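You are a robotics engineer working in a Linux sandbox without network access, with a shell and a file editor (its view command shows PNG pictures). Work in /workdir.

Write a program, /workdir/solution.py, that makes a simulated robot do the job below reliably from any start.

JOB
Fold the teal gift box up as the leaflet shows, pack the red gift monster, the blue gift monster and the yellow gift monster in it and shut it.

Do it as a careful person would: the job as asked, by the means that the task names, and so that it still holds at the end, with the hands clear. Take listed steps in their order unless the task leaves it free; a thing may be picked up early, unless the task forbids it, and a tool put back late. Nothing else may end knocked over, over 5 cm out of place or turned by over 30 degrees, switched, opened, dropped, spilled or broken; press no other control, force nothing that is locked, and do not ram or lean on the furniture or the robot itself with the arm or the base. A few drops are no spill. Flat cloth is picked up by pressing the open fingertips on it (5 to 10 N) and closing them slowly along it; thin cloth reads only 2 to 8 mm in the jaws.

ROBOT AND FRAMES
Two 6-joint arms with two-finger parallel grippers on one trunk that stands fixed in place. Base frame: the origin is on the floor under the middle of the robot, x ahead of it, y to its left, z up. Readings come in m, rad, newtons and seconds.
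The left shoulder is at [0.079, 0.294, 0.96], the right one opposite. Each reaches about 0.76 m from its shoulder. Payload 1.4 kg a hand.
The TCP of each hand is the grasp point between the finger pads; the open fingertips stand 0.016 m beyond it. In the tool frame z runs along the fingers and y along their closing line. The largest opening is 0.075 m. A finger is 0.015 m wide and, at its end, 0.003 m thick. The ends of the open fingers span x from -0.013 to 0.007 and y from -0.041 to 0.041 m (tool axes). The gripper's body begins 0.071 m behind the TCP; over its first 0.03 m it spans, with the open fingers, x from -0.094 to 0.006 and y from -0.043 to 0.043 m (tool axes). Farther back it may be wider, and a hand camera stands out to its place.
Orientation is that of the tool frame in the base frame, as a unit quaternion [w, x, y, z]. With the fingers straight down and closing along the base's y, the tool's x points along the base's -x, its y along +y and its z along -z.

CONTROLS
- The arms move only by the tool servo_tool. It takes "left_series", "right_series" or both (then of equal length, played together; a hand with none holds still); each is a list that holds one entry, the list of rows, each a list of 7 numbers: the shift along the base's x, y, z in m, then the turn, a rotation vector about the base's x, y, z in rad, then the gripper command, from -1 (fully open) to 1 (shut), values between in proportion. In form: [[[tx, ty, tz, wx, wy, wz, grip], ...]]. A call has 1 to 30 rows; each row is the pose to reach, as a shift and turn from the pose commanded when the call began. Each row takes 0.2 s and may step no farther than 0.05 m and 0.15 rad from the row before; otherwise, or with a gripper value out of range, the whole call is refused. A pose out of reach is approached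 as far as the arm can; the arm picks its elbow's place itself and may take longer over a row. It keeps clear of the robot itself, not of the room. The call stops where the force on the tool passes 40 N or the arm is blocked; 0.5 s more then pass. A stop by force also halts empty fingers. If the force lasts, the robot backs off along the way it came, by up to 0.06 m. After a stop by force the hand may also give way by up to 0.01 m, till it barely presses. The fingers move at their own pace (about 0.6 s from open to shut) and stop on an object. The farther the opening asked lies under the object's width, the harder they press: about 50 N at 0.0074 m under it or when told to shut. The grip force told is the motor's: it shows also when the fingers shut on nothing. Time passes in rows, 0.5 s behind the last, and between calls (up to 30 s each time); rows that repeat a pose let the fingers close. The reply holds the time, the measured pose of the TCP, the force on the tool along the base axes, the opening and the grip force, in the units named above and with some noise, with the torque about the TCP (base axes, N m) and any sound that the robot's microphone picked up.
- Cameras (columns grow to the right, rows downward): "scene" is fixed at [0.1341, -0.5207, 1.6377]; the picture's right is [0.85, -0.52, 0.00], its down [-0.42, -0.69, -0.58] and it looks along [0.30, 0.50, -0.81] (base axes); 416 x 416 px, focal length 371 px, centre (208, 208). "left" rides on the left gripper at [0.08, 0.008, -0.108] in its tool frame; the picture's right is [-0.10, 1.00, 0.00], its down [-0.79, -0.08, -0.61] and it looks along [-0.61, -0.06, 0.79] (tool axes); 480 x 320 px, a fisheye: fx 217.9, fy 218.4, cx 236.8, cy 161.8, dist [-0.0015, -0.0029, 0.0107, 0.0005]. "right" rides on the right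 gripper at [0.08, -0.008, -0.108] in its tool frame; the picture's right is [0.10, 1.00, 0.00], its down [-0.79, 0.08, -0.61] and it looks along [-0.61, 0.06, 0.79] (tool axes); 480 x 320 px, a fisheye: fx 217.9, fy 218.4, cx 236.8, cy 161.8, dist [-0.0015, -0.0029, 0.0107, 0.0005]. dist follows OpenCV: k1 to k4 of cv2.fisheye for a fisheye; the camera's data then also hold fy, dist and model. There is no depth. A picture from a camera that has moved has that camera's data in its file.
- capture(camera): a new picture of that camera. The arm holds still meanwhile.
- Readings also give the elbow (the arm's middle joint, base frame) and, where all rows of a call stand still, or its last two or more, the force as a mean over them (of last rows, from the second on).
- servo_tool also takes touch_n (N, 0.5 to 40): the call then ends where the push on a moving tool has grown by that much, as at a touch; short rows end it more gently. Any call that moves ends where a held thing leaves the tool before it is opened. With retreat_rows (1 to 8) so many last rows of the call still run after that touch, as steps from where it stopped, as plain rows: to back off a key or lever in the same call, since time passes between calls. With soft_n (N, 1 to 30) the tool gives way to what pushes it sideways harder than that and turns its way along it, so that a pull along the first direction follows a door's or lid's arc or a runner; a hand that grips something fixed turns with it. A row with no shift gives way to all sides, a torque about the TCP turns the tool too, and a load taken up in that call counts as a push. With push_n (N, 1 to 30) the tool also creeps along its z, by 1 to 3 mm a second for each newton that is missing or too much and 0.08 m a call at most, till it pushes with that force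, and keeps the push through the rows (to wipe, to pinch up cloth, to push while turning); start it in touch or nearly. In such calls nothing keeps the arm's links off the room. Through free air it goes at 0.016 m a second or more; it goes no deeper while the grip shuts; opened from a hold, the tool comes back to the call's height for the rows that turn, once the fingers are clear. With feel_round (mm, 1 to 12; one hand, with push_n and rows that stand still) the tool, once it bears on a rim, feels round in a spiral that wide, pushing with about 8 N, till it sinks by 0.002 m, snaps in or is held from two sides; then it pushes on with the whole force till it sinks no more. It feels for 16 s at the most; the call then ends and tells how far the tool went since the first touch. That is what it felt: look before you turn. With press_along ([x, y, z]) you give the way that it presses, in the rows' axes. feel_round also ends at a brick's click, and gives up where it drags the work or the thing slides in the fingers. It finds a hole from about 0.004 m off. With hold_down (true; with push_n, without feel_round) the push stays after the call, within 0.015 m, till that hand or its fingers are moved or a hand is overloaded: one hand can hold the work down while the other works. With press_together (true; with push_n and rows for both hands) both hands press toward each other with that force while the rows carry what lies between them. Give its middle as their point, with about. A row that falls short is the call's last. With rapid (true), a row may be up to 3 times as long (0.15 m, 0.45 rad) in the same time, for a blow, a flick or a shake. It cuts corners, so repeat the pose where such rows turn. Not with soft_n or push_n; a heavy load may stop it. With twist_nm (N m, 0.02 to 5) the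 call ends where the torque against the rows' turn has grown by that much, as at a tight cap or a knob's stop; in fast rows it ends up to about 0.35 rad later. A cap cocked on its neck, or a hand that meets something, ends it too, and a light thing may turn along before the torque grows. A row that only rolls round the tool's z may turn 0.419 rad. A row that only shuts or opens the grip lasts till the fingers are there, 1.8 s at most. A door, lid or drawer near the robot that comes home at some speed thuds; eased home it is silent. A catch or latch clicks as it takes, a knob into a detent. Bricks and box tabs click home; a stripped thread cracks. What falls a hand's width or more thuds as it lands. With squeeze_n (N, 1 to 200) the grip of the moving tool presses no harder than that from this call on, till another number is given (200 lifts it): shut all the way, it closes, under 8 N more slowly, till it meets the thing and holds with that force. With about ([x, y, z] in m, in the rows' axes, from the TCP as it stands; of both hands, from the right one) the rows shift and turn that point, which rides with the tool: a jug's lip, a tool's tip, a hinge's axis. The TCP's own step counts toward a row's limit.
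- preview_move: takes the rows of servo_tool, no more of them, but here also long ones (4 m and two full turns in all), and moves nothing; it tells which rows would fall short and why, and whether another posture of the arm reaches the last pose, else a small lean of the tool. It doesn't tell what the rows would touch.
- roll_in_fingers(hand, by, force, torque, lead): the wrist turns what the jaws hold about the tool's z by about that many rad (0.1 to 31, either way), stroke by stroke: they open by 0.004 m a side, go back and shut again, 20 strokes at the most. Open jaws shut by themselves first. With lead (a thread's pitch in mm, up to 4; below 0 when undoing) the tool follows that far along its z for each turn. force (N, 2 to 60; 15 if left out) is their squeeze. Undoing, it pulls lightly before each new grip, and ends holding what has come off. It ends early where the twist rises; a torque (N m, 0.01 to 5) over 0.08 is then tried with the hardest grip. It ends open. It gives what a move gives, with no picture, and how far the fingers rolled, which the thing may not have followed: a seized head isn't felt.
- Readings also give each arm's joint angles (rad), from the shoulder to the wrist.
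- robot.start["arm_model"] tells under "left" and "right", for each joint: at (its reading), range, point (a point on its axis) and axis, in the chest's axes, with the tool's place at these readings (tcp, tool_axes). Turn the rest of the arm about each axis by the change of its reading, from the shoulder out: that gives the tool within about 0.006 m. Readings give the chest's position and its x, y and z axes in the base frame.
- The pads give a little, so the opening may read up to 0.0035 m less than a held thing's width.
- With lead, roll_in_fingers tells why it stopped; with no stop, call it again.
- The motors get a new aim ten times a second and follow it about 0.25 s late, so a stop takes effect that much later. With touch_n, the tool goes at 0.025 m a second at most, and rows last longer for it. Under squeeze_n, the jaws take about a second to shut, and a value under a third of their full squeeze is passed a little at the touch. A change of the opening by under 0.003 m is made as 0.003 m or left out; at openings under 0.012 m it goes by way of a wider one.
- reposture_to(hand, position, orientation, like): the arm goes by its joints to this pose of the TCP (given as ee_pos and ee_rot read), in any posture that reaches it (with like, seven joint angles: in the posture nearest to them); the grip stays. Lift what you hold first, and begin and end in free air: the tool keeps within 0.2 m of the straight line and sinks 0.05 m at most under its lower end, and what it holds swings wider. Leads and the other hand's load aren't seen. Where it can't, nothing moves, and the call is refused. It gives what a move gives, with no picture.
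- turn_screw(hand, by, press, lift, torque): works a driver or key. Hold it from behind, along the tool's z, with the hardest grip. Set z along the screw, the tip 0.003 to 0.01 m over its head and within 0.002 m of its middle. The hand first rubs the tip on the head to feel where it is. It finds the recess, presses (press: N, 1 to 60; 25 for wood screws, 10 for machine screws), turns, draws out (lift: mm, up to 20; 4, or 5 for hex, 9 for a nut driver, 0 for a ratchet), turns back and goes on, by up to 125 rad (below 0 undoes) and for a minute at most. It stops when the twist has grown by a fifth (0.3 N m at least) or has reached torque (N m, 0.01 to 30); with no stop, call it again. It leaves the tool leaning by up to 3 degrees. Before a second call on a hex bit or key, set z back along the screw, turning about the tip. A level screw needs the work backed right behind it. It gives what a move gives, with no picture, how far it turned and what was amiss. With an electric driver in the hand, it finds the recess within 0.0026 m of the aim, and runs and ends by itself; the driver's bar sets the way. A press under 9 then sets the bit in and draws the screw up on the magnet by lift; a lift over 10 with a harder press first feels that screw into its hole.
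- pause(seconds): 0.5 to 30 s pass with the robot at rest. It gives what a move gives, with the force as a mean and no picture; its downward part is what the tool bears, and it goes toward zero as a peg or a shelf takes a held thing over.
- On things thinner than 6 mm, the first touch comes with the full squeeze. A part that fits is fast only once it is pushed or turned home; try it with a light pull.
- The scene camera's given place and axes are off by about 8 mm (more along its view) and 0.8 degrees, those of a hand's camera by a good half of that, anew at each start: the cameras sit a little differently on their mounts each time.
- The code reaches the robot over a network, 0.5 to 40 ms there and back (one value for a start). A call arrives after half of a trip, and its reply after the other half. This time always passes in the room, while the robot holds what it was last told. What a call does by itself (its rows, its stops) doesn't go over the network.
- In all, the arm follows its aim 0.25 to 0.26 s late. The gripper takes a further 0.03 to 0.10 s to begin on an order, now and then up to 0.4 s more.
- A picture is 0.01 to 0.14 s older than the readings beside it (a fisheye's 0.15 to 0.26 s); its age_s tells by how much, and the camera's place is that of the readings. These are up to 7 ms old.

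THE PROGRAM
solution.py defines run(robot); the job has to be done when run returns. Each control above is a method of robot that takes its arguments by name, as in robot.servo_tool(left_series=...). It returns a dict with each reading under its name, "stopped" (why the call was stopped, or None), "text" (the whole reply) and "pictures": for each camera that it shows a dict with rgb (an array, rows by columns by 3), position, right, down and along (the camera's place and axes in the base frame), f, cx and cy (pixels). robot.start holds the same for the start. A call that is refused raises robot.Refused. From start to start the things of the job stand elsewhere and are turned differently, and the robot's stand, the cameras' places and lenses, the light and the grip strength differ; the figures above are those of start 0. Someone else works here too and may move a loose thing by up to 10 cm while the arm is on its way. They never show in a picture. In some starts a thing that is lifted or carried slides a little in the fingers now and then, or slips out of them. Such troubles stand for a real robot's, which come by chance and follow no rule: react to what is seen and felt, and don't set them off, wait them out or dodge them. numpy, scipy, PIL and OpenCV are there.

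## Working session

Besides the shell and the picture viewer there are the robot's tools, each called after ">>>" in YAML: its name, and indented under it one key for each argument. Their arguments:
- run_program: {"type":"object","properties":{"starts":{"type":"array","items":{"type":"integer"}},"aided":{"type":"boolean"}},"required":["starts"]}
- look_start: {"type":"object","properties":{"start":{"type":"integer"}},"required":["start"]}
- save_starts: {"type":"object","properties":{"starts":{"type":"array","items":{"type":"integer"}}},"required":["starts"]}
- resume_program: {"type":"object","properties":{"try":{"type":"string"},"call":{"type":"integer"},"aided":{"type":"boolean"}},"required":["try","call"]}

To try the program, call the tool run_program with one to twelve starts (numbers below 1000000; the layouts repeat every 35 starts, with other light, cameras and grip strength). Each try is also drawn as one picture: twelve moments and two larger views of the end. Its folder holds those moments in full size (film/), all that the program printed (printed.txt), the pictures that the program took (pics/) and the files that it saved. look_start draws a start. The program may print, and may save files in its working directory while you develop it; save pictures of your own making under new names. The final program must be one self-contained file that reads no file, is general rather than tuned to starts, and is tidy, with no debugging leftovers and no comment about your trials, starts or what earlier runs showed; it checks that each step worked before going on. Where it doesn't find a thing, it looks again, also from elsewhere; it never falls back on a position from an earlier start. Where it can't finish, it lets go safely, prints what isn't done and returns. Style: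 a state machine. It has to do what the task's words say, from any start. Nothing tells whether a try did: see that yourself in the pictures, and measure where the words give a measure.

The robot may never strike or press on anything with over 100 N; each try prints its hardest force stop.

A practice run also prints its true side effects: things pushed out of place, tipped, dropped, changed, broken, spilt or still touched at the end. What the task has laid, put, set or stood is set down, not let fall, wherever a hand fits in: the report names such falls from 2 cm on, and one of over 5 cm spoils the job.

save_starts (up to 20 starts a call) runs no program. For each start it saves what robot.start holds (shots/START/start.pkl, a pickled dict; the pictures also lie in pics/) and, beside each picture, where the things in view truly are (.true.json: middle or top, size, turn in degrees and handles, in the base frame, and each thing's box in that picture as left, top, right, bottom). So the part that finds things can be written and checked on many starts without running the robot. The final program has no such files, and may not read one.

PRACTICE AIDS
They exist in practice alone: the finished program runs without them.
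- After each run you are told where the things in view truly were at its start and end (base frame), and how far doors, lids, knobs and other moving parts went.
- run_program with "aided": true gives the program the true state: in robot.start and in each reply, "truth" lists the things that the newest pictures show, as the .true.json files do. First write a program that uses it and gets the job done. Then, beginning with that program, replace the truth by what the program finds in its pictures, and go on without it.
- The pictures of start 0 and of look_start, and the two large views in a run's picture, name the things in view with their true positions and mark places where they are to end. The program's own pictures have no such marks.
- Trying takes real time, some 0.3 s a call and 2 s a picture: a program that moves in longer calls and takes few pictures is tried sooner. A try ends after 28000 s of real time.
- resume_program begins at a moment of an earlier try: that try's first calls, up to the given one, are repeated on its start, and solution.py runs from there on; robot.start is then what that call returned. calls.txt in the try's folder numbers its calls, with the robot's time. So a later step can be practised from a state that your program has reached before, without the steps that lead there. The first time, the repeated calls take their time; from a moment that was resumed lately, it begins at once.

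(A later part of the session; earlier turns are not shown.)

```bash
cd /workdir; wc -l src/*.py; cat src/a_geom.py src/b_arm.py
```

```text
   108 src/a_geom.py
   288 src/b_arm.py
   122 src/c_box.py
   210 src/d_sight.py
   221 src/e_eyes.py
   130 src/f_table.py
   860 src/g_job.py
     8 src/h_run.py
   110 src/z_dev.py
  2057 total
import re
from collections import Counter
from contextlib import suppress
from copy import copy
from itertools import accumulate, product

import cv2
import numpy as np
from scipy.ndimage import map_coordinates
from scipy.optimize import least_squares
from scipy.spatial import cKDTree
from scipy.spatial.transform import Rotation

# Lengths are in millimetres, angles in degrees and forces in newtons unless said otherwise.
TABLE = 740.0
EYE = np.eye(3)


class Halt(Exception):
    """A step cannot be carried on."""


def sin(a):
    return np.sin(np.radians(a))


def cos(a):
    return np.cos(np.radians(a))


def wrap(a):
    return (a + 180) % 360 - 180


def norm(v):
    return np.linalg.norm(v, axis=-1)


def unit(v):
    return v / (norm(v)[..., None] + 1e-12)


def dot(a, b):
    return (a * b).sum(-1)


def expr(w):
    """Rotation matrix of a rotation vector in radians."""
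    return cv2.Rodrigues(np.asarray(w, float))[0]


def logr(R):
    return Rotation.from_matrix(R).as_rotvec()


def rot(x=0.0, y=0.0, z=0.0):
    return expr(np.radians([x, y, z]))


def aim(tilt=0.0, pitch=0.0, roll=0.0, yaw=0.0):
    """Tool orientation in the box's axes. At zero the fingers point down and close along x, with the
    camera to the front; tilt swings them toward +x, pitch toward +y, roll turns the camera toward +x."""
    return rot(z=yaw) @ rot(y=-tilt) @ rot(x=pitch) @ rot(z=90 + roll) @ np.diag([-1.0, 1.0, -1.0])


class Frame:
    """A rigid frame."""

    def __init__(self, R=EYE, p=(0, 0, 0)):
        self.R, self.p = np.array(R, float), np.array(p, float)

    def __call__(self, points):
        return self.p + np.asarray(points, float) @ self.R.T

    def local(self, points):
        return (np.asarray(points, float) - self.p) @ self.R

    def sub(self, R=EYE, at=(0, 0, 0)):
        return Frame(self.R @ R, self(at))

    def turned(self, R, about):
        return self.sub(R, about - R @ about)

    def __matmul__(self, other):
        return self.sub(other.R, other.p)

    def inverse(self):
        return Frame(self.R.T, -self.p @ self.R)

    def nudged(self, twist):
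        """Shifted and turned (radians) along its own axes."""
        return self.sub(expr(twist[3:]), twist[:3])

    def twist_to(self, other):
        return np.r_[self.local(other.p), logr(self.R.T @ other.R)]


WORLD = Frame()


def on_table(x, y, yaw):
    return Frame(rot(z=yaw), (x, y, TABLE))


def placed(places, local):
    """Places on the table (x, y, yaw), from those given relative to other places."""
    (x, y, yaw), (u, v, turn) = np.moveaxis(places, -1, 0), np.moveaxis(local, -1, 0)
    return np.stack([x + cos(yaw) * u - sin(yaw) * v, y + sin(yaw) * u + cos(yaw) * v, yaw + turn], -1)


# ---------------------------------------------------------------- arms

JOINTS = [0, 1, 3, 4, 5, 6]
STIFFNESS = np.array([80, 80, 80, 10, 10, 10]) * 1e3    # N mm per radian
OPEN = 75.0
ELBOW_BENT = 0.4    # radians; a straighter elbow gains no reach
MAX_LEAD = 100.0    # a command much farther from the tool than this counts as blocked
PALM = np.array([*product((7, -44, -94), (-45, 45), (-71, -90))])
WRIST = np.array([*product((-75, -13), (-31, 31), (-130, -190)), *product([96], (-18, 18), (-102, -128))])
FINGER = np.array([(0, 2, 16), (7, 11, -20), (-42, 11, -20), (7, 17, -41), (-68, 11, -41), (7, 22, -62), (-44, 16, -62), (-94, 10, -62), (7, 0, -62)])


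def hand_parts(gap):
    """Points on the parts of a hand, in its own frame."""
    return [WRIST, PALM] + [(FINGER + (0, gap / 2, 0)) * (1, s, 1) for s in (-1, 1)]


def meets_trunk(tool, margin=0):
    """Whether the hand would meet the robot's trunk or a shoulder."""
    x, y, z = tool([(80, 0, -115), (0, 0, 0), (-20, 35, -90), (-20, -35, -90), (-80, 27, -65), (-80, -27, -65), (-44, 0, -170)]).T
    return np.any((x < 196 + margin) & (z < 878 + margin) | (norm(np.c_[x, abs(y), z] - (80, 303, 960)) < 95))


class Chain:
    """Kinematics of one arm; joint angles are in radians."""

    def __init__(self, model, chest):
        self.points = (np.array(model["point"])[JOINTS] + chest) * 1000
        axes = np.array(model["axis"])[JOINTS]
        self.axes = axes / norm(axes)[:, None]
        self.zero = np.array(model["at"])[JOINTS]
        self.low, self.high = np.array(model["range"])[JOINTS].T
        self.low[2] = ELBOW_BENT
        self.tool = Frame(expr(logr(np.array(model["tool_axes"]).T)), (np.array(model["tcp"]) + chest) * 1000)

    def links(self, q):
        """The tool's frame, and each joint's place and axis."""
        R, t, points, axes = EYE, np.zeros(3), np.empty((6, 3)), np.empty((6, 3))
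        for i in range(6):
            points[i], axes[i] = R @ self.points[i] + t, R @ self.axes[i]
            R = R @ expr(self.axes[i] * (q[i] - self.zero[i]))
            t = points[i] - R @ self.points[i]
        return Frame(R @ self.tool.R, R @ self.tool.p + t), points, axes

    def pose(self, q):
        return self.links(q)[0]

    def jacobian(self, q, point=(0, 0, 0)):
        tool, points, axes = self.links(q)
        return np.cross(axes, tool(point) - points).T

    def solve(self, goal, q, point=(0, 0, 0), margin=0.04):
        """Joint angles that bring this point of the tool to its goal, the tool leaning where it must.
        With them come the distance and the angle (degrees) that are left."""
        low, high, target = self.low + margin, self.high - margin, goal(point)
        for i in range(80):
            tool, points, axes = self.links(q)
            weight = 200 if i < 20 else 25
            e = np.r_[target - tool(point), weight * logr(goal.R @ tool.R.T)]
            J = np.vstack([np.cross(axes, tool(point) - points).T, weight * axes.T])
            pull = J.T @ e
            J = J * ~((q <= low) & (pull < 0) | (q >= high) & (pull > 0))
            dq = np.linalg.solve(J.T @ J + (1 + 0.05 * e @ e + 30 * norm(e[:3])) * np.eye(6), J.T @ e)
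            if e @ e < 1e-4 or i > 20 and np.abs(dq).max() < 1e-4:
                break
            q = np.clip(q + dq * min(1, 0.4 / np.abs(dq).max()), low, high)
        return q, norm(e[:3]), np.degrees(norm(e[3:]) / weight)


class Way:
    """A way-point: a point of the hand goes to `at` in `frame`, with the tool turned as R and pushing with `push`.
    `finger` picks that point: the middle of the tips (0), the tip on the tool's +y (1) or -y (-1) side.
    An `escape` may begin too near other things."""

    def __init__(self, frame, at, R, gap=None, finger=0, push=(0, 0, 0), point=(0, 0, 16), step=40, turn=8, rows=1, stay=0, slack=10, margin=0, escape=False):
        self.at, self.R, self.push = frame(at), frame.R @ R, frame.R @ np.array(push, float)
        self.gap, self.finger, self.point, self.margin, self.escape = gap, finger, np.array(point, float), margin, escape
        self.step, self.turn, self.rows, self.stay, self.slack = step, np.radians(turn), rows, stay, slack

    def offset(self, gap):
        return self.point + (0, self.finger * gap / 2, 0)

    def tool(self):
        return Frame(self.R, self.at - self.R @ self.offset(self.gap or 0))


class Arm:
    """One arm: its calibration, and commands that allow for its soft, rubbing joints."""

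    def __init__(self, name, start):
        self.name, self.side = name, -1 if name == "left" else 1
        self.chain = Chain(start["arm_model"][name], start["chest position"])
        self.shoulder = self.chain.points[0, :2]
        self.offset, self.reach = np.zeros(6), np.array([0, 0, -4.0])
        self.q, self.table, self.most_lead = self.chain.zero, None, MAX_LEAD
        self.read(start)
        self.gap, self.sent, self.sent_q = self.opening, self.told, self.q
        self.relax()

    def read(self, reply):
        w, x, y, z = reply[self.name + "_ee_rot"]
        self.told = Frame(Rotation.from_quat([x, y, z, w]).as_matrix(), np.array(reply[self.name + "_ee_pos"]) * 1000)
        self.before, self.q = self.q, np.array(reply[self.name + "_joint angles"])[JOINTS]
        self.opening = reply[self.name + "_opening"] * 1000

    def relax(self):
        """Give up the goal and any push; the next move begins where the tool is."""
        self.goal, self.push = self.q.copy(), np.zeros(3)
        self.sense, self.trim, self.load = np.zeros(6), np.zeros(6), np.zeros(6)

    def pose(self, q=None):
        """Where the tool truly is at these joint readings."""
        return self.chain.pose((self.q if q is None else q) + self.offset).sub(at=self.reach)

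    def solve(self, frame, q, point=(0, 0, 16)):
        q, miss, lean = self.chain.solve(frame.sub(at=-self.reach), q + self.offset, point + self.reach)
        return q - self.offset, miss, lean

    def friction(self, q):
        """How far each joint trails its command, in radians."""
        tool, points, _ = self.chain.links(q)
        centres = np.array([points[2], points[3], points[4], points[5] + 50 * tool.R[:, 2]])
        weight = (norm((centres - points[0])[:, :2]) - 20) @ [7.4, 7.4, 8.8, 6.9]
        return np.array([0.004, 3e-6 * weight, 0.019, 0.019, 0.015, 0.014])

    def plan(self, ways):
        """Rows of (joint angles, push, push's joint lead, gap) through the way-points."""
        q, push, gap, rows = self.goal, self.push, self.gap, []
        tool = self.pose(q)
        for way in ways:
            start, turn = tool(way.offset(gap)), logr(way.R @ tool.R.T)
            last_gap = gap if way.gap is None else way.gap
            n = int(max(way.rows, np.ceil(norm(way.at - start) / way.step), np.ceil(norm(turn) / way.turn)))
            for k in np.arange(1, n + 1) / n:
                R, g, f = expr(turn * k) @ tool.R, gap + (last_gap - gap) * k, push + (way.push - push) * k
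                target = Frame(R, start + (way.at - start) * k - R @ way.offset(g))
                q, miss, lean = self.solve(target, q, way.offset(g))
                if miss > 2 or lean > (way.slack if k == 1 else 30):
                    raise Halt(f"the {self.name} hand cannot reach {target.p.round()}")
                load = self.chain.jacobian(q, way.offset(g) + self.reach).T @ f / STIFFNESS
                load *= min(1, self.most_lead * np.interp(q[2], (0.66, 0.84), (0.72, 1)) / max(norm(self.chain.jacobian(q) @ load), 1))
                share = next((share for share in (1, 0.8, 0.6) if way.escape or not meets_trunk(self.chain.pose(q + share * load))), None)
                if share is None:
                    raise Halt(f"the {self.name} hand would meet the trunk at {target.p.round()}")
                hand, margin = self.pose(q)(np.vstack(hand_parts(g))), way.margin if k == 1 else min(0, way.margin)
                if self.table and not way.escape and self.table.in_the_way(hand, self.chain.links(q)[1], margin):
                    raise Halt(f"the {self.name} arm would come too near something at {target.p.round()}")
                load = share * load
                rows.append((q, f, load, g))
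            rows += rows[-1:] * way.stay
            tool, push, gap = self.pose(q), way.push, last_gap
        return rows

    def can(self, ways):
        try:
            return bool(self.plan(ways))
        except Halt:
            return False

    def command(self, q, push, load, gap):
        change = q - self.goal
        self.sense = np.clip(self.sense + change / 0.003, -1, 1)
        self.trim = self.trim * np.exp(-np.abs(change) / 0.15)
        self.goal, self.push, self.load, self.gap = q, push, load, gap
        return self.lead(q)

    def lead(self, q):
        return np.clip(q + self.sense * self.friction(q) + self.trim + self.load, self.chain.low + 0.025, self.chain.high - 0.025)

    def force(self, lag):
        """The push of the fingertips that this lag of the joints amounts to."""
        weights = 1 / self.friction(self.q).clip(0.008)
        J = (self.chain.jacobian(self.q, (0, 0, 16)) / STIFFNESS * weights).T
        return np.linalg.lstsq(J, lag * weights, rcond=None)[0]

    def observe(self, limit):
        """Take what the joints trail by, beyond their friction, into the next commands."""
        lag, rub, moved = self.sent_q - self.q - self.load, self.friction(self.q), self.q - self.before
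        self.trim = np.where(np.abs(moved) > 0.002, lag - np.sign(moved) * rub, np.clip(self.trim, lag - rub, lag + rub))
        self.trim *= min(1, limit / max(norm(self.force(self.trim)), 0.01))

    def follow(self, q, push, load, gap):
        self.goal, self.push, self.load, self.gap = q, push, load, gap
        self.sense = np.clip((q - self.q) / 0.003, -1, 1)
        return self.lead(q)

    def error(self):
        return self.pose(self.goal).p - self.pose().p


class Rig:
    """Both arms, moved together."""

    def __init__(self, robot):
        self.robot, self.reply, self.clicks, self.astray = robot, robot.start, 0, False
        self.arms = self.left, self.right = Arm("left", robot.start), Arm("right", robot.start)

    def twin(self):
        """A copy that only plans its moves."""
        twin = copy(self)
        twin.robot, twin.arms = None, (copy(self.left), copy(self.right))
        twin.left, twin.right = twin.arms
        return twin

    def plans(self, paths):
        """The arms' rows, of one length."""
        plans = {arm: arm.plan(ways if isinstance(ways, list) else [ways]) or [(arm.goal, arm.push, arm.load, arm.gap)]
                 for arm, ways in paths.items()}
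        return [{arm: plan[min(i, len(plan) - 1)] for arm, plan in plans.items()} for i in range(max(map(len, plans.values()), default=0))]

    def move(self, paths, hold=0, laden=False, **options):
        """Go through the way-points at one go."""
        steps = self.plans(paths)
        self.play([{arm: (arm.command(*row), row[3]) for arm, row in step.items()} for step in steps + steps[-1:] * hold], laden, **options)

    def track(self, paths, limit=5):
        """Go row by row, and make up for whatever holds the hands back, up to `limit` newtons."""
        for step in self.plans(paths):
            for arm in step:
                arm.observe(limit)
            self.play([{arm: (arm.follow(*row), row[3]) for arm, row in step.items()}])

    def settle(self, *arms, within=1.5, tries=2, limit=2):
        """Takes out what the hands are off by in free air."""
        for _ in range(tries):
            off = {arm: [] for arm in arms if norm(arm.error()) > within}
            if off:
                self.track(off, limit)

    def play(self, steps, laden=False, **options):
        """Send rows of joint angles and gaps. Unless `laden`, it is no matter if something leaves the jaws."""
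        if steps and not self.robot:
            for arm in steps[-1]:
                arm.q, arm.opening = arm.goal, max(arm.gap, 2)
        held = {arm: (arm.sent_q, arm.gap) for arm in self.arms}
        while steps and self.robot:
            steps = self.in_short_rows(steps)
            stop = self.send(steps[:30], options)
            if stop and (laden or "left the tool" not in stop):
                raise Halt(f"the move was cut short ({stop})")
            steps = [held | step for step in steps[max(1, int(re.search(r"row (\d+)", stop)[1]) - 1):]] if stop else steps[30:]

    @staticmethod
    def in_short_rows(steps):
        rows, last = [], {arm: (arm.sent_q, arm.sent) for arm in steps[0]}
        for step in steps:
            for n in range(1, 60):
                parts = {arm: np.linspace(last[arm][0], q, n + 1)[1:] for arm, (q, _) in step.items()}
                poses = {arm: [last[arm][1]] + [arm.chain.pose(q) for q in part] for arm, part in parts.items()}
                if all(norm(a.p - b.p) < 48 and norm(logr(a.R @ b.R.T)) < 0.146 for p in poses.values() for a, b in zip(p, p[1:])):
                    break
            rows += [{arm: (parts[arm][i], step[arm][1]) for arm in step} for i in range(n)]
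            last = {arm: (parts[arm][-1], poses[arm][-1]) for arm in step}
        return rows

    def send(self, rows, options):
        """One call of the robot; tells why it was stopped or fell short, if it did."""
        def entry(arm, q, gap):
            pose = arm.chain.pose(q)
            return [*((pose.p - arm.sent.p) / 1000).tolist(), *logr(pose.R @ arm.sent.R.T).tolist(), float(np.clip(1 - 2 * gap / OPEN, -1, 1))]
        self.take(self.robot.servo_tool(**{arm.name + "_series": [[entry(arm, *row[arm]) for row in rows]] for arm in rows[0]}, **options))
        for arm, (q, _) in rows[-1].items():
            arm.sent_q, arm.sent = q, arm.chain.pose(q)
        short = {arm: key for arm in self.arms for key in self.reply if key.startswith(arm.name + " hand")}
        for arm in self.arms if self.reply["stopped"] else short:
            if f"({arm.name} hand): the arm was blocked" in str(self.reply["stopped"]):
                arm.most_lead = max(70, arm.most_lead - 15)
            arm.sent_q, arm.sent, self.astray = arm.q.copy(), arm.told, True
        return self.reply["stopped"] or ", ".join(short.values())

    def take(self, reply):
        self.reply = reply
        self.clicks += str(reply.get("heard", "")).count("click")
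        for arm in self.arms:
            arm.read(reply)

    def resync(self):
        """After a cut-short move the pose that the robot is holding is only roughly known. This sets it anew, in free air."""
        with suppress(self.robot.Refused):
            for arm in self.arms if self.astray else ():
                q, pose = arm.q, arm.chain.pose(arm.q)
                x, y, z, w = Rotation.from_matrix(pose.R).as_quat().tolist()
                self.take(self.robot.reposture_to(hand=arm.name, position=(pose.p / 1000).tolist(), orientation=[w, x, y, z], like=np.insert(q, 2, 0).tolist()))
                arm.sent_q, arm.sent = q, pose
                arm.relax()
            self.astray = False
```

```bash
cd /workdir; cat src/c_box.py src/d_sight.py
```

```text
# ---------------------------------------------------------------- the box

# Box axes: origin under the base's middle, +x to the right, +y toward the lid.
# Each panel is given on the flat blank: parent, a point of its crease, the way from the crease outward, outline.
CARD = 3.0
MID = CARD / 2


def both_halves(half):
    return half + [(-x, y) for x, y in reversed(half)]


def blank_panels():
    panels = {
        "base": (None, None, None, both_halves([(89, -74), (89, 74)])),
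        "front wall": ("base", (0, -74), (0, -1), both_halves([(90, -123.5), (90, -74)])),
        "wall top": ("front wall", (0, -123.5), (0, -1), both_halves([(86, -130), (86, -123.5)])),
        "inner wall": ("wall top", (0, -130), (0, -1),
                       both_halves([(33, -176), (33, -179), (66, -179), (66, -176), (83, -176), (85.5, -130)])),
        "back wall": ("base", (0, 74), (0, 1), both_halves([(88.5, 74), (88.5, 123)])),
        "lid": ("back wall", (0, 123), (0, 1), both_halves([(84.5, 123), (84.5, 261)])),
        "lid flap": ("lid", (0, 261), (0, 1), both_halves([(79, 261), (68, 301)]))}
    right = {
        "side": ("base", (89, 0), (1, 0), [(89, -71), (138, -71), (138, 71), (89, 71)]),
        "front ear": ("side", (114, -71), (0, -1), [(92, -71), (92, -129), (126, -129), (136, -109), (136.5, -71)]),
        "back ear": ("side", (114, 71), (0, 1), [(92.5, 71), (136.5, 71), (136, 107), (126, 127), (92.5, 127)]),
        "lid wing": ("lid", (84.5, 190), (1, 0),
                     [(84.5, 129), (93, 132), (104, 142), (115, 156), (125.5, 175), (125.5, 238), (84.5, 254)])}
    for s, hand in (-1, "left "), (1, "right "):
        for name, (parent, pivot, out, outline) in right.items():
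            panels[hand + name] = (hand + parent if parent == "side" else parent, (s * pivot[0], pivot[1]),
                                   (s * out[0], out[1]), [(s * x, y) for x, y in outline[::s]])
    return panels


PANELS = blank_panels()
CREASES = [name for name in PANELS if name != "base"]


def rim_points(outline):
    """Points a few millimetres apart along an outline, and its direction there."""
    corners = np.c_[outline, np.full(len(outline), MID)]
    points, along = [], []
    for a, b in zip(corners, np.roll(corners, -1, 0)):
        n = int(norm(b - a) // 5) + 1
        points += list(a + (b - a) * (np.arange(n)[:, None] + 0.5) / n)
        along += [unit(b - a)] * n
    turn = np.sign(cv2.contourArea(np.float32(outline), True))
    return np.array(points), np.array(along) * turn


def lineage(name):
    return [] if name == "base" else lineage(PANELS[name][0]) + [name]


RIMS = [rim_points(panel[3]) for panel in PANELS.values()]
RIM_PANEL = np.concatenate([np.full(len(points), i) for i, (points, _) in enumerate(RIMS)])
MOVED_BY = np.array([[name in lineage(panel) for name in CREASES] for panel in PANELS])


MIDDLE_OF_BLANK, FRICTION_RADIUS = np.array([0, 55, 0]), 145


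def blank_pushes():
    """The ways to push the flat blank with a fingertip, from its notches and edges. For each: where the tip comes down,
    where it meets the card, and the blank's places as the tip goes on in even steps."""
    nooks = [(92, -135, 135, 45), (104, 135, 205, 50), (86, 263, 222, 30), (132, 205, 180, 0), (20, -183, 90, 0), (50, -185, 90, 0),
             (15, 307, 270, 0), (45, 307, 270, 0), *((144, y, 180, 0) for y in (-85, -30, 15, 55, 90))]
    pushes = []
    for (x, y, inward, cone), s in product(nooks, (-1, 1)):
        tip = np.array([s * x, y, 0])
        for angle in np.unique(inward + cone * np.linspace(-1, 1, 5)):
            arm, shift = tip - MIDDLE_OF_BLANK, np.array([s * cos(angle), sin(angle), 0])
            spin = np.cross(arm, shift) / FRICTION_RADIUS ** 2
            step = (shift - np.cross(spin, MIDDLE_OF_BLANK) + np.degrees(spin)) / norm(shift + np.cross(spin, arm))
            places = list(accumulate([5 * step] * 63, placed, initial=np.zeros(3)))
            pushes.append((tip - 22 * np.array([s * cos(inward), sin(inward), 0]), tip, places[::3]))
    return map(np.array, zip(*pushes))


LANDINGS, CONTACTS, PUSHED = blank_pushes()


class Box:
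    """The box's place on the table and the angle of each crease."""

    def __init__(self, x, y, yaw, angles=None):
        self.place = np.array([x, y, wrap(yaw)], float)
        self.angles = {name: 0.0 for name in CREASES} | (angles or {})
        self.frame = on_table(*self.place)
        self.frames = {"base": self.frame}

    def bent(self, angles):
        return Box(*self.place, self.angles | angles)

    def moved(self, place):
        return Box(*place, self.angles)

    def panel(self, name, angle=None):
        """The frame that takes points of the flat blank to where this panel has them."""
        if angle is None:
            if name not in self.frames:
                self.frames[name] = self.panel(name, self.angles[name])
            return self.frames[name]
        parent, pivot, out, _ = PANELS[name]
        return self.panel(parent).turned(rot(out[1] * angle, -out[0] * angle), np.array([*pivot, MID]))

    def rim(self):
        """Points along all panels' edges."""
        return np.vstack([self.panel(name)(points) for name, (points, _) in zip(PANELS, RIMS)])

    def rim_axes(self):
        """At each of those points, the edge's direction and the panel's normal."""
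        along = np.vstack([along @ self.panel(name).R.T for name, (_, along) in zip(PANELS, RIMS)])
        return along, np.array([self.panel(name).R[:, 2] for name in PANELS])[RIM_PANEL]

    def hinges(self):
        """A point on each crease and its axis."""
        creases = [(self.panel(parent), pivot, out) for parent, pivot, out, _ in map(PANELS.get, CREASES)]
        return np.array([(F((*pivot, MID)), F.R @ (out[1], -out[0], 0)) for F, pivot, out in creases]).transpose(1, 0, 2)


# ---------------------------------------------------------------- seeing the box

WOOD = np.array([173.0, 144, 106])    # the table's colour in white light
COLOURS = "red", "blue", "yellow"
MONSTER = 20    # how high a monster's middle lies


def disc(radius):
    return cv2.getStructuringElement(cv2.MORPH_ELLIPSE, (2 * radius + 1,) * 2)


def joined(mask, seeds):
    """The blobs of a mask that hold a seed."""
    _, blobs = cv2.connectedComponents(mask)
    return np.isin(blobs, blobs[(mask & seeds) > 0])


def at_pixels(image, uv):
    """The image's values at these pixels; zero outside."""
    u, v = np.moveaxis(np.rint(uv).astype(int), -1, 0)
    inside = (u >= 0) & (v >= 0) & (u < image.shape[1]) & (v < image.shape[0])
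    return image[v * inside, u * inside] * inside


class Picture:
    """A picture with its lens and camera frame, sorted into teal card, bare table and the rest."""

    def __init__(self, data):
        self.given = self.camera = Frame(expr(logr(np.array([data["right"], data["down"], data["along"]]).T)), np.array(data["position"]) * 1000)
        self.focal, self.centre = np.array([data["f"], data.get("fy", data["f"])]), np.array([data["cx"], data["cy"]]) - 0.5
        self.lens = np.r_[data["dist"][::-1], 1] if "dist" in data else None
        self.rgb = cv2.GaussianBlur(np.float32(data["rgb"]), (0, 0), 0.7)

    def sort(self, hands):
        """Sorts the pixels; `hands` holds points on each part of the hands, which may look like the table."""
        hidden = np.zeros(self.rgb.shape[:2], np.uint8)
        for part in map(self.camera.local, hands):
            if part[:, 2].min() > 10:
                cv2.fillPoly(hidden, [cv2.convexHull(np.int32(self.pixels(part)))], 1)
        r, g, b = np.moveaxis(self.rgb, -1, 0)
        teal = (g - r > 6 + 0.13 * g) & (b - g < 0.55 * (g - r)) & (b - r > 0.4 * (g - r))
        wood = (r - b > 8 + 0.16 * r) & (b > 0.25 * r) & (g > 0.58 * r) | (r > 240) & (r - b > 10)
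        self.teal = cv2.morphologyEx(np.uint8(teal), cv2.MORPH_OPEN, disc(1))
        self.clear = (1 - cv2.dilate(hidden, disc(4))) & (cv2.blur(r + g + b, (15, 15)) > 25)
        self.wood = self.clear & wood
        self.evidence = np.int8(self.teal) - np.int8(self.wood)
        self.find_outline((g + b) / 2 - r)

    def bare(self):
        """The table's pixels, without those of white things in warm light."""
        r, _, b = np.moveaxis(self.rgb, -1, 0)
        warmth = (r - b) / (r + 1)
        usual = np.median(np.r_[warmth[(self.wood > 0) & (r < 245)], 0.3])
        return (self.wood > 0) & np.where(r < 245, warmth > 0.7 * usual, r - b > 30)

    def pixels(self, local):
        """Where points given in the camera's frame are in the picture."""
        across, depth = local[..., :2], local[..., 2]
        if self.lens is None:
            return self.centre + self.focal * across / depth.clip(1e-3)[..., None]
        off = norm(across) + 1e-9
        angle = np.arctan2(off, depth).clip(0, 1.5)
        return self.centre + self.focal * across * (angle * np.polyval(self.lens, angle ** 2) / off)[..., None]

    def rays(self, uv):
        across = (uv - self.centre) / self.focal
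        off = norm(across) + 1e-9
        angle = np.arctan(off) if self.lens is None else off
        for _ in range(0 if self.lens is None else 6):
            angle = off / np.polyval(self.lens, angle ** 2)
        return np.concatenate([across * (np.sin(angle) / off)[..., None], np.cos(angle)[..., None]], -1)

    def project(self, points):
        return self.pixels(self.camera.local(points))

    def on_level(self, uv, z):
        rays = self.rays(uv) @ self.camera.R.T
        return self.camera.p + rays * ((z - self.camera.p[2]) / rays[..., 2].clip(None, -1e-3))[..., None]

    def find_outline(self, tealness):
        """The rays along the border between card and table, with their outward normals."""
        solid = cv2.morphologyEx(self.teal, cv2.MORPH_CLOSE, disc(2))
        uv = np.argwhere(solid > cv2.erode(solid, disc(1)))[::2, ::-1].astype(float)
        smooth = cv2.GaussianBlur(tealness, (0, 0), 1.2)
        out = -unit(np.stack([at_pixels(slope, uv) for slope in np.gradient(smooth)[::-1]], -1))
        keep = (at_pixels(self.wood, uv + 4 * out) & at_pixels(self.teal, uv - 2 * out)) > at_pixels(self.teal, uv + 8 * out)
        uv, out = uv[keep], out[keep]
        steps = np.arange(-2.5, 3.1, 0.5)
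        profile = map_coordinates(tealness, (uv[:, None] + steps[:, None] * out[:, None]).T[::-1], order=1, mode="nearest").T
        fall = -np.diff(profile)
        fall = (fall - 0.4 * fall.max(1, keepdims=True)).clip(0) + 1e-6
        uv = uv + out * (fall @ (steps[1:] - 0.25) / fall.sum(1))[:, None]
        self.outline = self.rays(uv)
        self.outward = unit(self.rays(uv + out) - self.outline)

    def wedge_point(self, near):
        """The ray to the top of a wedge that shows about there against a plain ground, in a list; else an empty list."""
        u, v = corner = np.rint(self.pixels(near)).astype(int) - 9
        window = cv2.resize(self.rgb[v:v + 19, u:u + 19], None, fx=4, fy=4)
        ground, wedge = np.median(window[:8], (0, 1)), np.median(window[-8:, 28:48], (0, 1))
        share = (window - ground) @ (wedge - ground) / (norm(wedge - ground) ** 2 + 1)
        if norm(wedge - ground) < 50 or np.abs(share[:12]).max() > 0.3 or np.abs(share[:40, [0, -1]]).max() > 0.3:
            return []
        uv = np.argwhere(share > 0.5)[:, ::-1]
        top = uv[:, 1].min()
        return [self.rays(corner + (np.array([uv[uv[:, 1] < top + 8, 0].mean(), top]) - 1.5) / 4)]

    def monster(self, colour, table):
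        """The middle of the monster of this colour, if it shows whole on the table; else None."""
        balance = np.median(np.vstack([self.rgb[(self.wood > 0) & (self.rgb[..., 0] < 245)], WOOD]), 0)
        r, g, b = np.moveaxis(self.rgb * WOOD / WOOD[0] * balance[0] / balance, -1, 0)
        mask = {"red": (r > 1.7 * g + 8) & (b > 0.6 * g), "blue": (b > 1.45 * r + 8) & (b > 1.25 * g), "yellow": (b < 0.54 * g - 4) & (g > 0.71 * r)}
        uv = np.argwhere(cv2.morphologyEx(np.uint8(mask[colour]), cv2.MORPH_OPEN, disc(1)))[:, ::-1]
        points = self.on_level(uv, TABLE + MONSTER)
        cells = 3 * np.unique(np.rint(points[table.holds(points), :2] / 3), axis=0)
        if len(cells) < 50:
            return None
        middle = cells[cKDTree(cells).query_ball_point(cells, 30, return_length=True).argmax()]
        hull = cv2.moments(cv2.convexHull(np.float32(cells[norm(cells - middle) < 44])))
        middle = np.array([hull["m10"], hull["m01"], (TABLE + MONSTER) * hull["m00"]]) / (hull["m00"] + 1e-6)
        around = middle + [(32 * cos(a), 32 * sin(a), 0) for a in range(0, 360, 30)]
        return middle if 800 < hull["m00"] < 4500 and at_pixels(self.clear, self.project(around)).all() else None

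    def drawn(self, local):
        """The mask of a box whose rim points are given in the camera's frame."""
        mask, uv = np.zeros_like(self.teal), np.int32(self.pixels(local).clip(-2000, 2000) * 8)
        for i in range(len(PANELS)):
            cv2.fillPoly(mask, [uv[RIM_PANEL == i]], 1, shift=3)
        return mask

    def agreement(self, rim, camera=None):
        """The number of teal pixels that a box with this rim covers, less the table pixels that it covers."""
        return int((self.evidence * self.drawn((camera or self.camera).local(rim))).sum())

    def misfit(self, rim, camera):
        """The areas, in square millimetres, where the picture bears this box out and where it contradicts it."""
        mask = self.drawn(camera.local(rim))
        wide = cv2.dilate(mask, disc(2))
        wrong = (joined(self.teal, mask) > wide).sum() + (cv2.erode(mask, disc(2)) & joined(self.wood, 1 - wide)).sum()
        return np.array([(mask & self.teal).sum(), wrong]) * (norm(camera.p - rim.mean(0)) / self.focal[0]) ** 2

    def matches(self, camera, rim, along, normal, scale):
        """Pairs of a rim point on the box's silhouette and an outline ray. Gives the rim points' numbers, by how many
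        pixels they stand out, how that grows as they shift, and weights."""
        local, f = camera.local(rim), self.focal[0]
        far, along, normal = norm(local), along @ camera.R, normal @ camera.R
        out = unit(np.cross(local, along))
        out *= np.sign(dot(out, np.cross(along, normal)))[:, None]
        uv = self.pixels(local + out * np.maximum(5, 2.5 * far / f)[:, None])
        free = np.flatnonzero((at_pixels(1 - self.drawn(local), uv) > 0) & (local[:, 2] > 0.2 * far))
        if len(free) < 5 or len(self.outline) < 5:
            return np.zeros(0, int), np.zeros(0), np.zeros((0, 3)), np.zeros(0)
        ray, stiff = local / far[:, None], 6 + 2 * scale
        model, seen = np.c_[f * ray[free], stiff * out[free]], np.c_[f * self.outline, stiff * self.outward]
        i, j = free[cKDTree(model).query(seen)[1]], np.arange(len(seen))
        if scale > 2:
            shown = at_pixels(self.evidence, uv[free]) != 0
            i, j = np.r_[i, free[shown]], np.r_[j, cKDTree(seen).query(model[shown])[1]]
        apart = f * (ray[i] - self.outline[j])
        beyond = dot(apart, out[i]) + MID * np.abs(dot(out[i], normal[i])) * f / far[i]
        aside = (norm(apart - dot(apart, out[i])[:, None] * out[i]) - 3 * f / far[i]).clip(0)
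        weight = (dot(out[i], self.outward[j]) > 0.75) / (1 + (beyond ** 2 + aside ** 2) / (2 * scale) ** 2) ** 2
        return i, beyond, out[i] * (f / far[i])[:, None], weight


def fit_box(box, pictures, slack, shake, scales=(10, 7, 5, 3.5, 2.5, 1.7, 1.2, 0.9, 0.7, 0.7)):
    """Moves and bends the box till its silhouette lies on the pictures' outlines. `slack` is how far its place and
    angles, and `shake` how far the cameras (mm, degrees) may be off. Gives the box, and for each picture the camera's
    frame and how firmly the outline sets that."""
    n = 3 + len(CREASES)
    prior = 1 / np.r_[slack, np.tile(np.repeat([shake[0], np.radians(shake[1])], 3), len(pictures))] ** 2
    first, x = np.r_[box.place, [box.angles[name] for name in CREASES]], np.zeros(len(prior))
    for scale in scales:
        rim, axes, (pivots, hinges) = box.rim(), box.rim_axes(), box.hinges()
        H, pull, firmness = np.diag(prior), prior * x, []
        for k, picture in enumerate(pictures):
            own = slice(n + 6 * k, n + 6 * k + 6)
            camera = picture.camera.nudged(x[own])
            i, beyond, slope, weight = picture.matches(camera, rim, *axes, scale)
            J, world = np.zeros((len(i), len(x))), slope @ camera.R.T
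            J[:, :2], J[:, 2] = world[:, :2], np.radians(np.cross(rim[i] - box.frame.p, world)[:, 2])
            J[:, 3:n] = np.radians(dot(np.cross(rim[i, None] - pivots, world[:, None]), hinges)) * MOVED_BY[RIM_PANEL[i]]
            J[:, own] = -np.c_[slope, np.cross(camera.local(rim[i]), slope)]
            weighted = J.T * weight / (1.5 + scale) ** 2
            H, pull = H + weighted @ J, pull + weighted @ beyond
            firmness.append(weighted[own] @ J[:, own])
        x -= np.linalg.solve(H, pull)
        box = Box(*(first + x[:n])[:3], dict(zip(CREASES, (first + x[:n])[3:])))
    box.doubt = dict(zip(["x", "y", "yaw"] + CREASES, np.sqrt(np.diag(np.linalg.inv(H)))))
    return box, [picture.camera.nudged(twist) for picture, twist in zip(pictures, x[n:].reshape(-1, 6))], firmness


def search_box(box, pictures, reach, turn):
    """A few unlike places, within `reach` and `turn` of the box's own, where much of it falls on teal and little on bare table."""
    points = box.frame.local(box.rim())
    middles = np.array([points[RIM_PANEL == i].mean(0) for i in range(len(PANELS))])[RIM_PANEL]
    points = (points + 6 * unit(middles - points))[::9]
    steps = np.arange(-reach, reach + 1, 12)
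    shifts = np.stack(np.meshgrid(steps, steps, [0]), -1).reshape(-1, 3)
    found, best = [], []
    for yaw in box.place[2] + np.arange(-turn, turn + 1, 7.5):
        placed = on_table(*box.place[:2], yaw)(points) + shifts[:, None]
        score = sum(at_pixels(picture.evidence, picture.project(placed)).sum(1) for picture in pictures)
        found.append((score.max(), *(box.place + shifts[score.argmax()])[:2], yaw))
    for _, *place in sorted(found, reverse=True):
        if all(abs(wrap(place[2] - other.place[2])) > 25 for other in best):
            best.append(box.moved(place))
    return best[:3]
```

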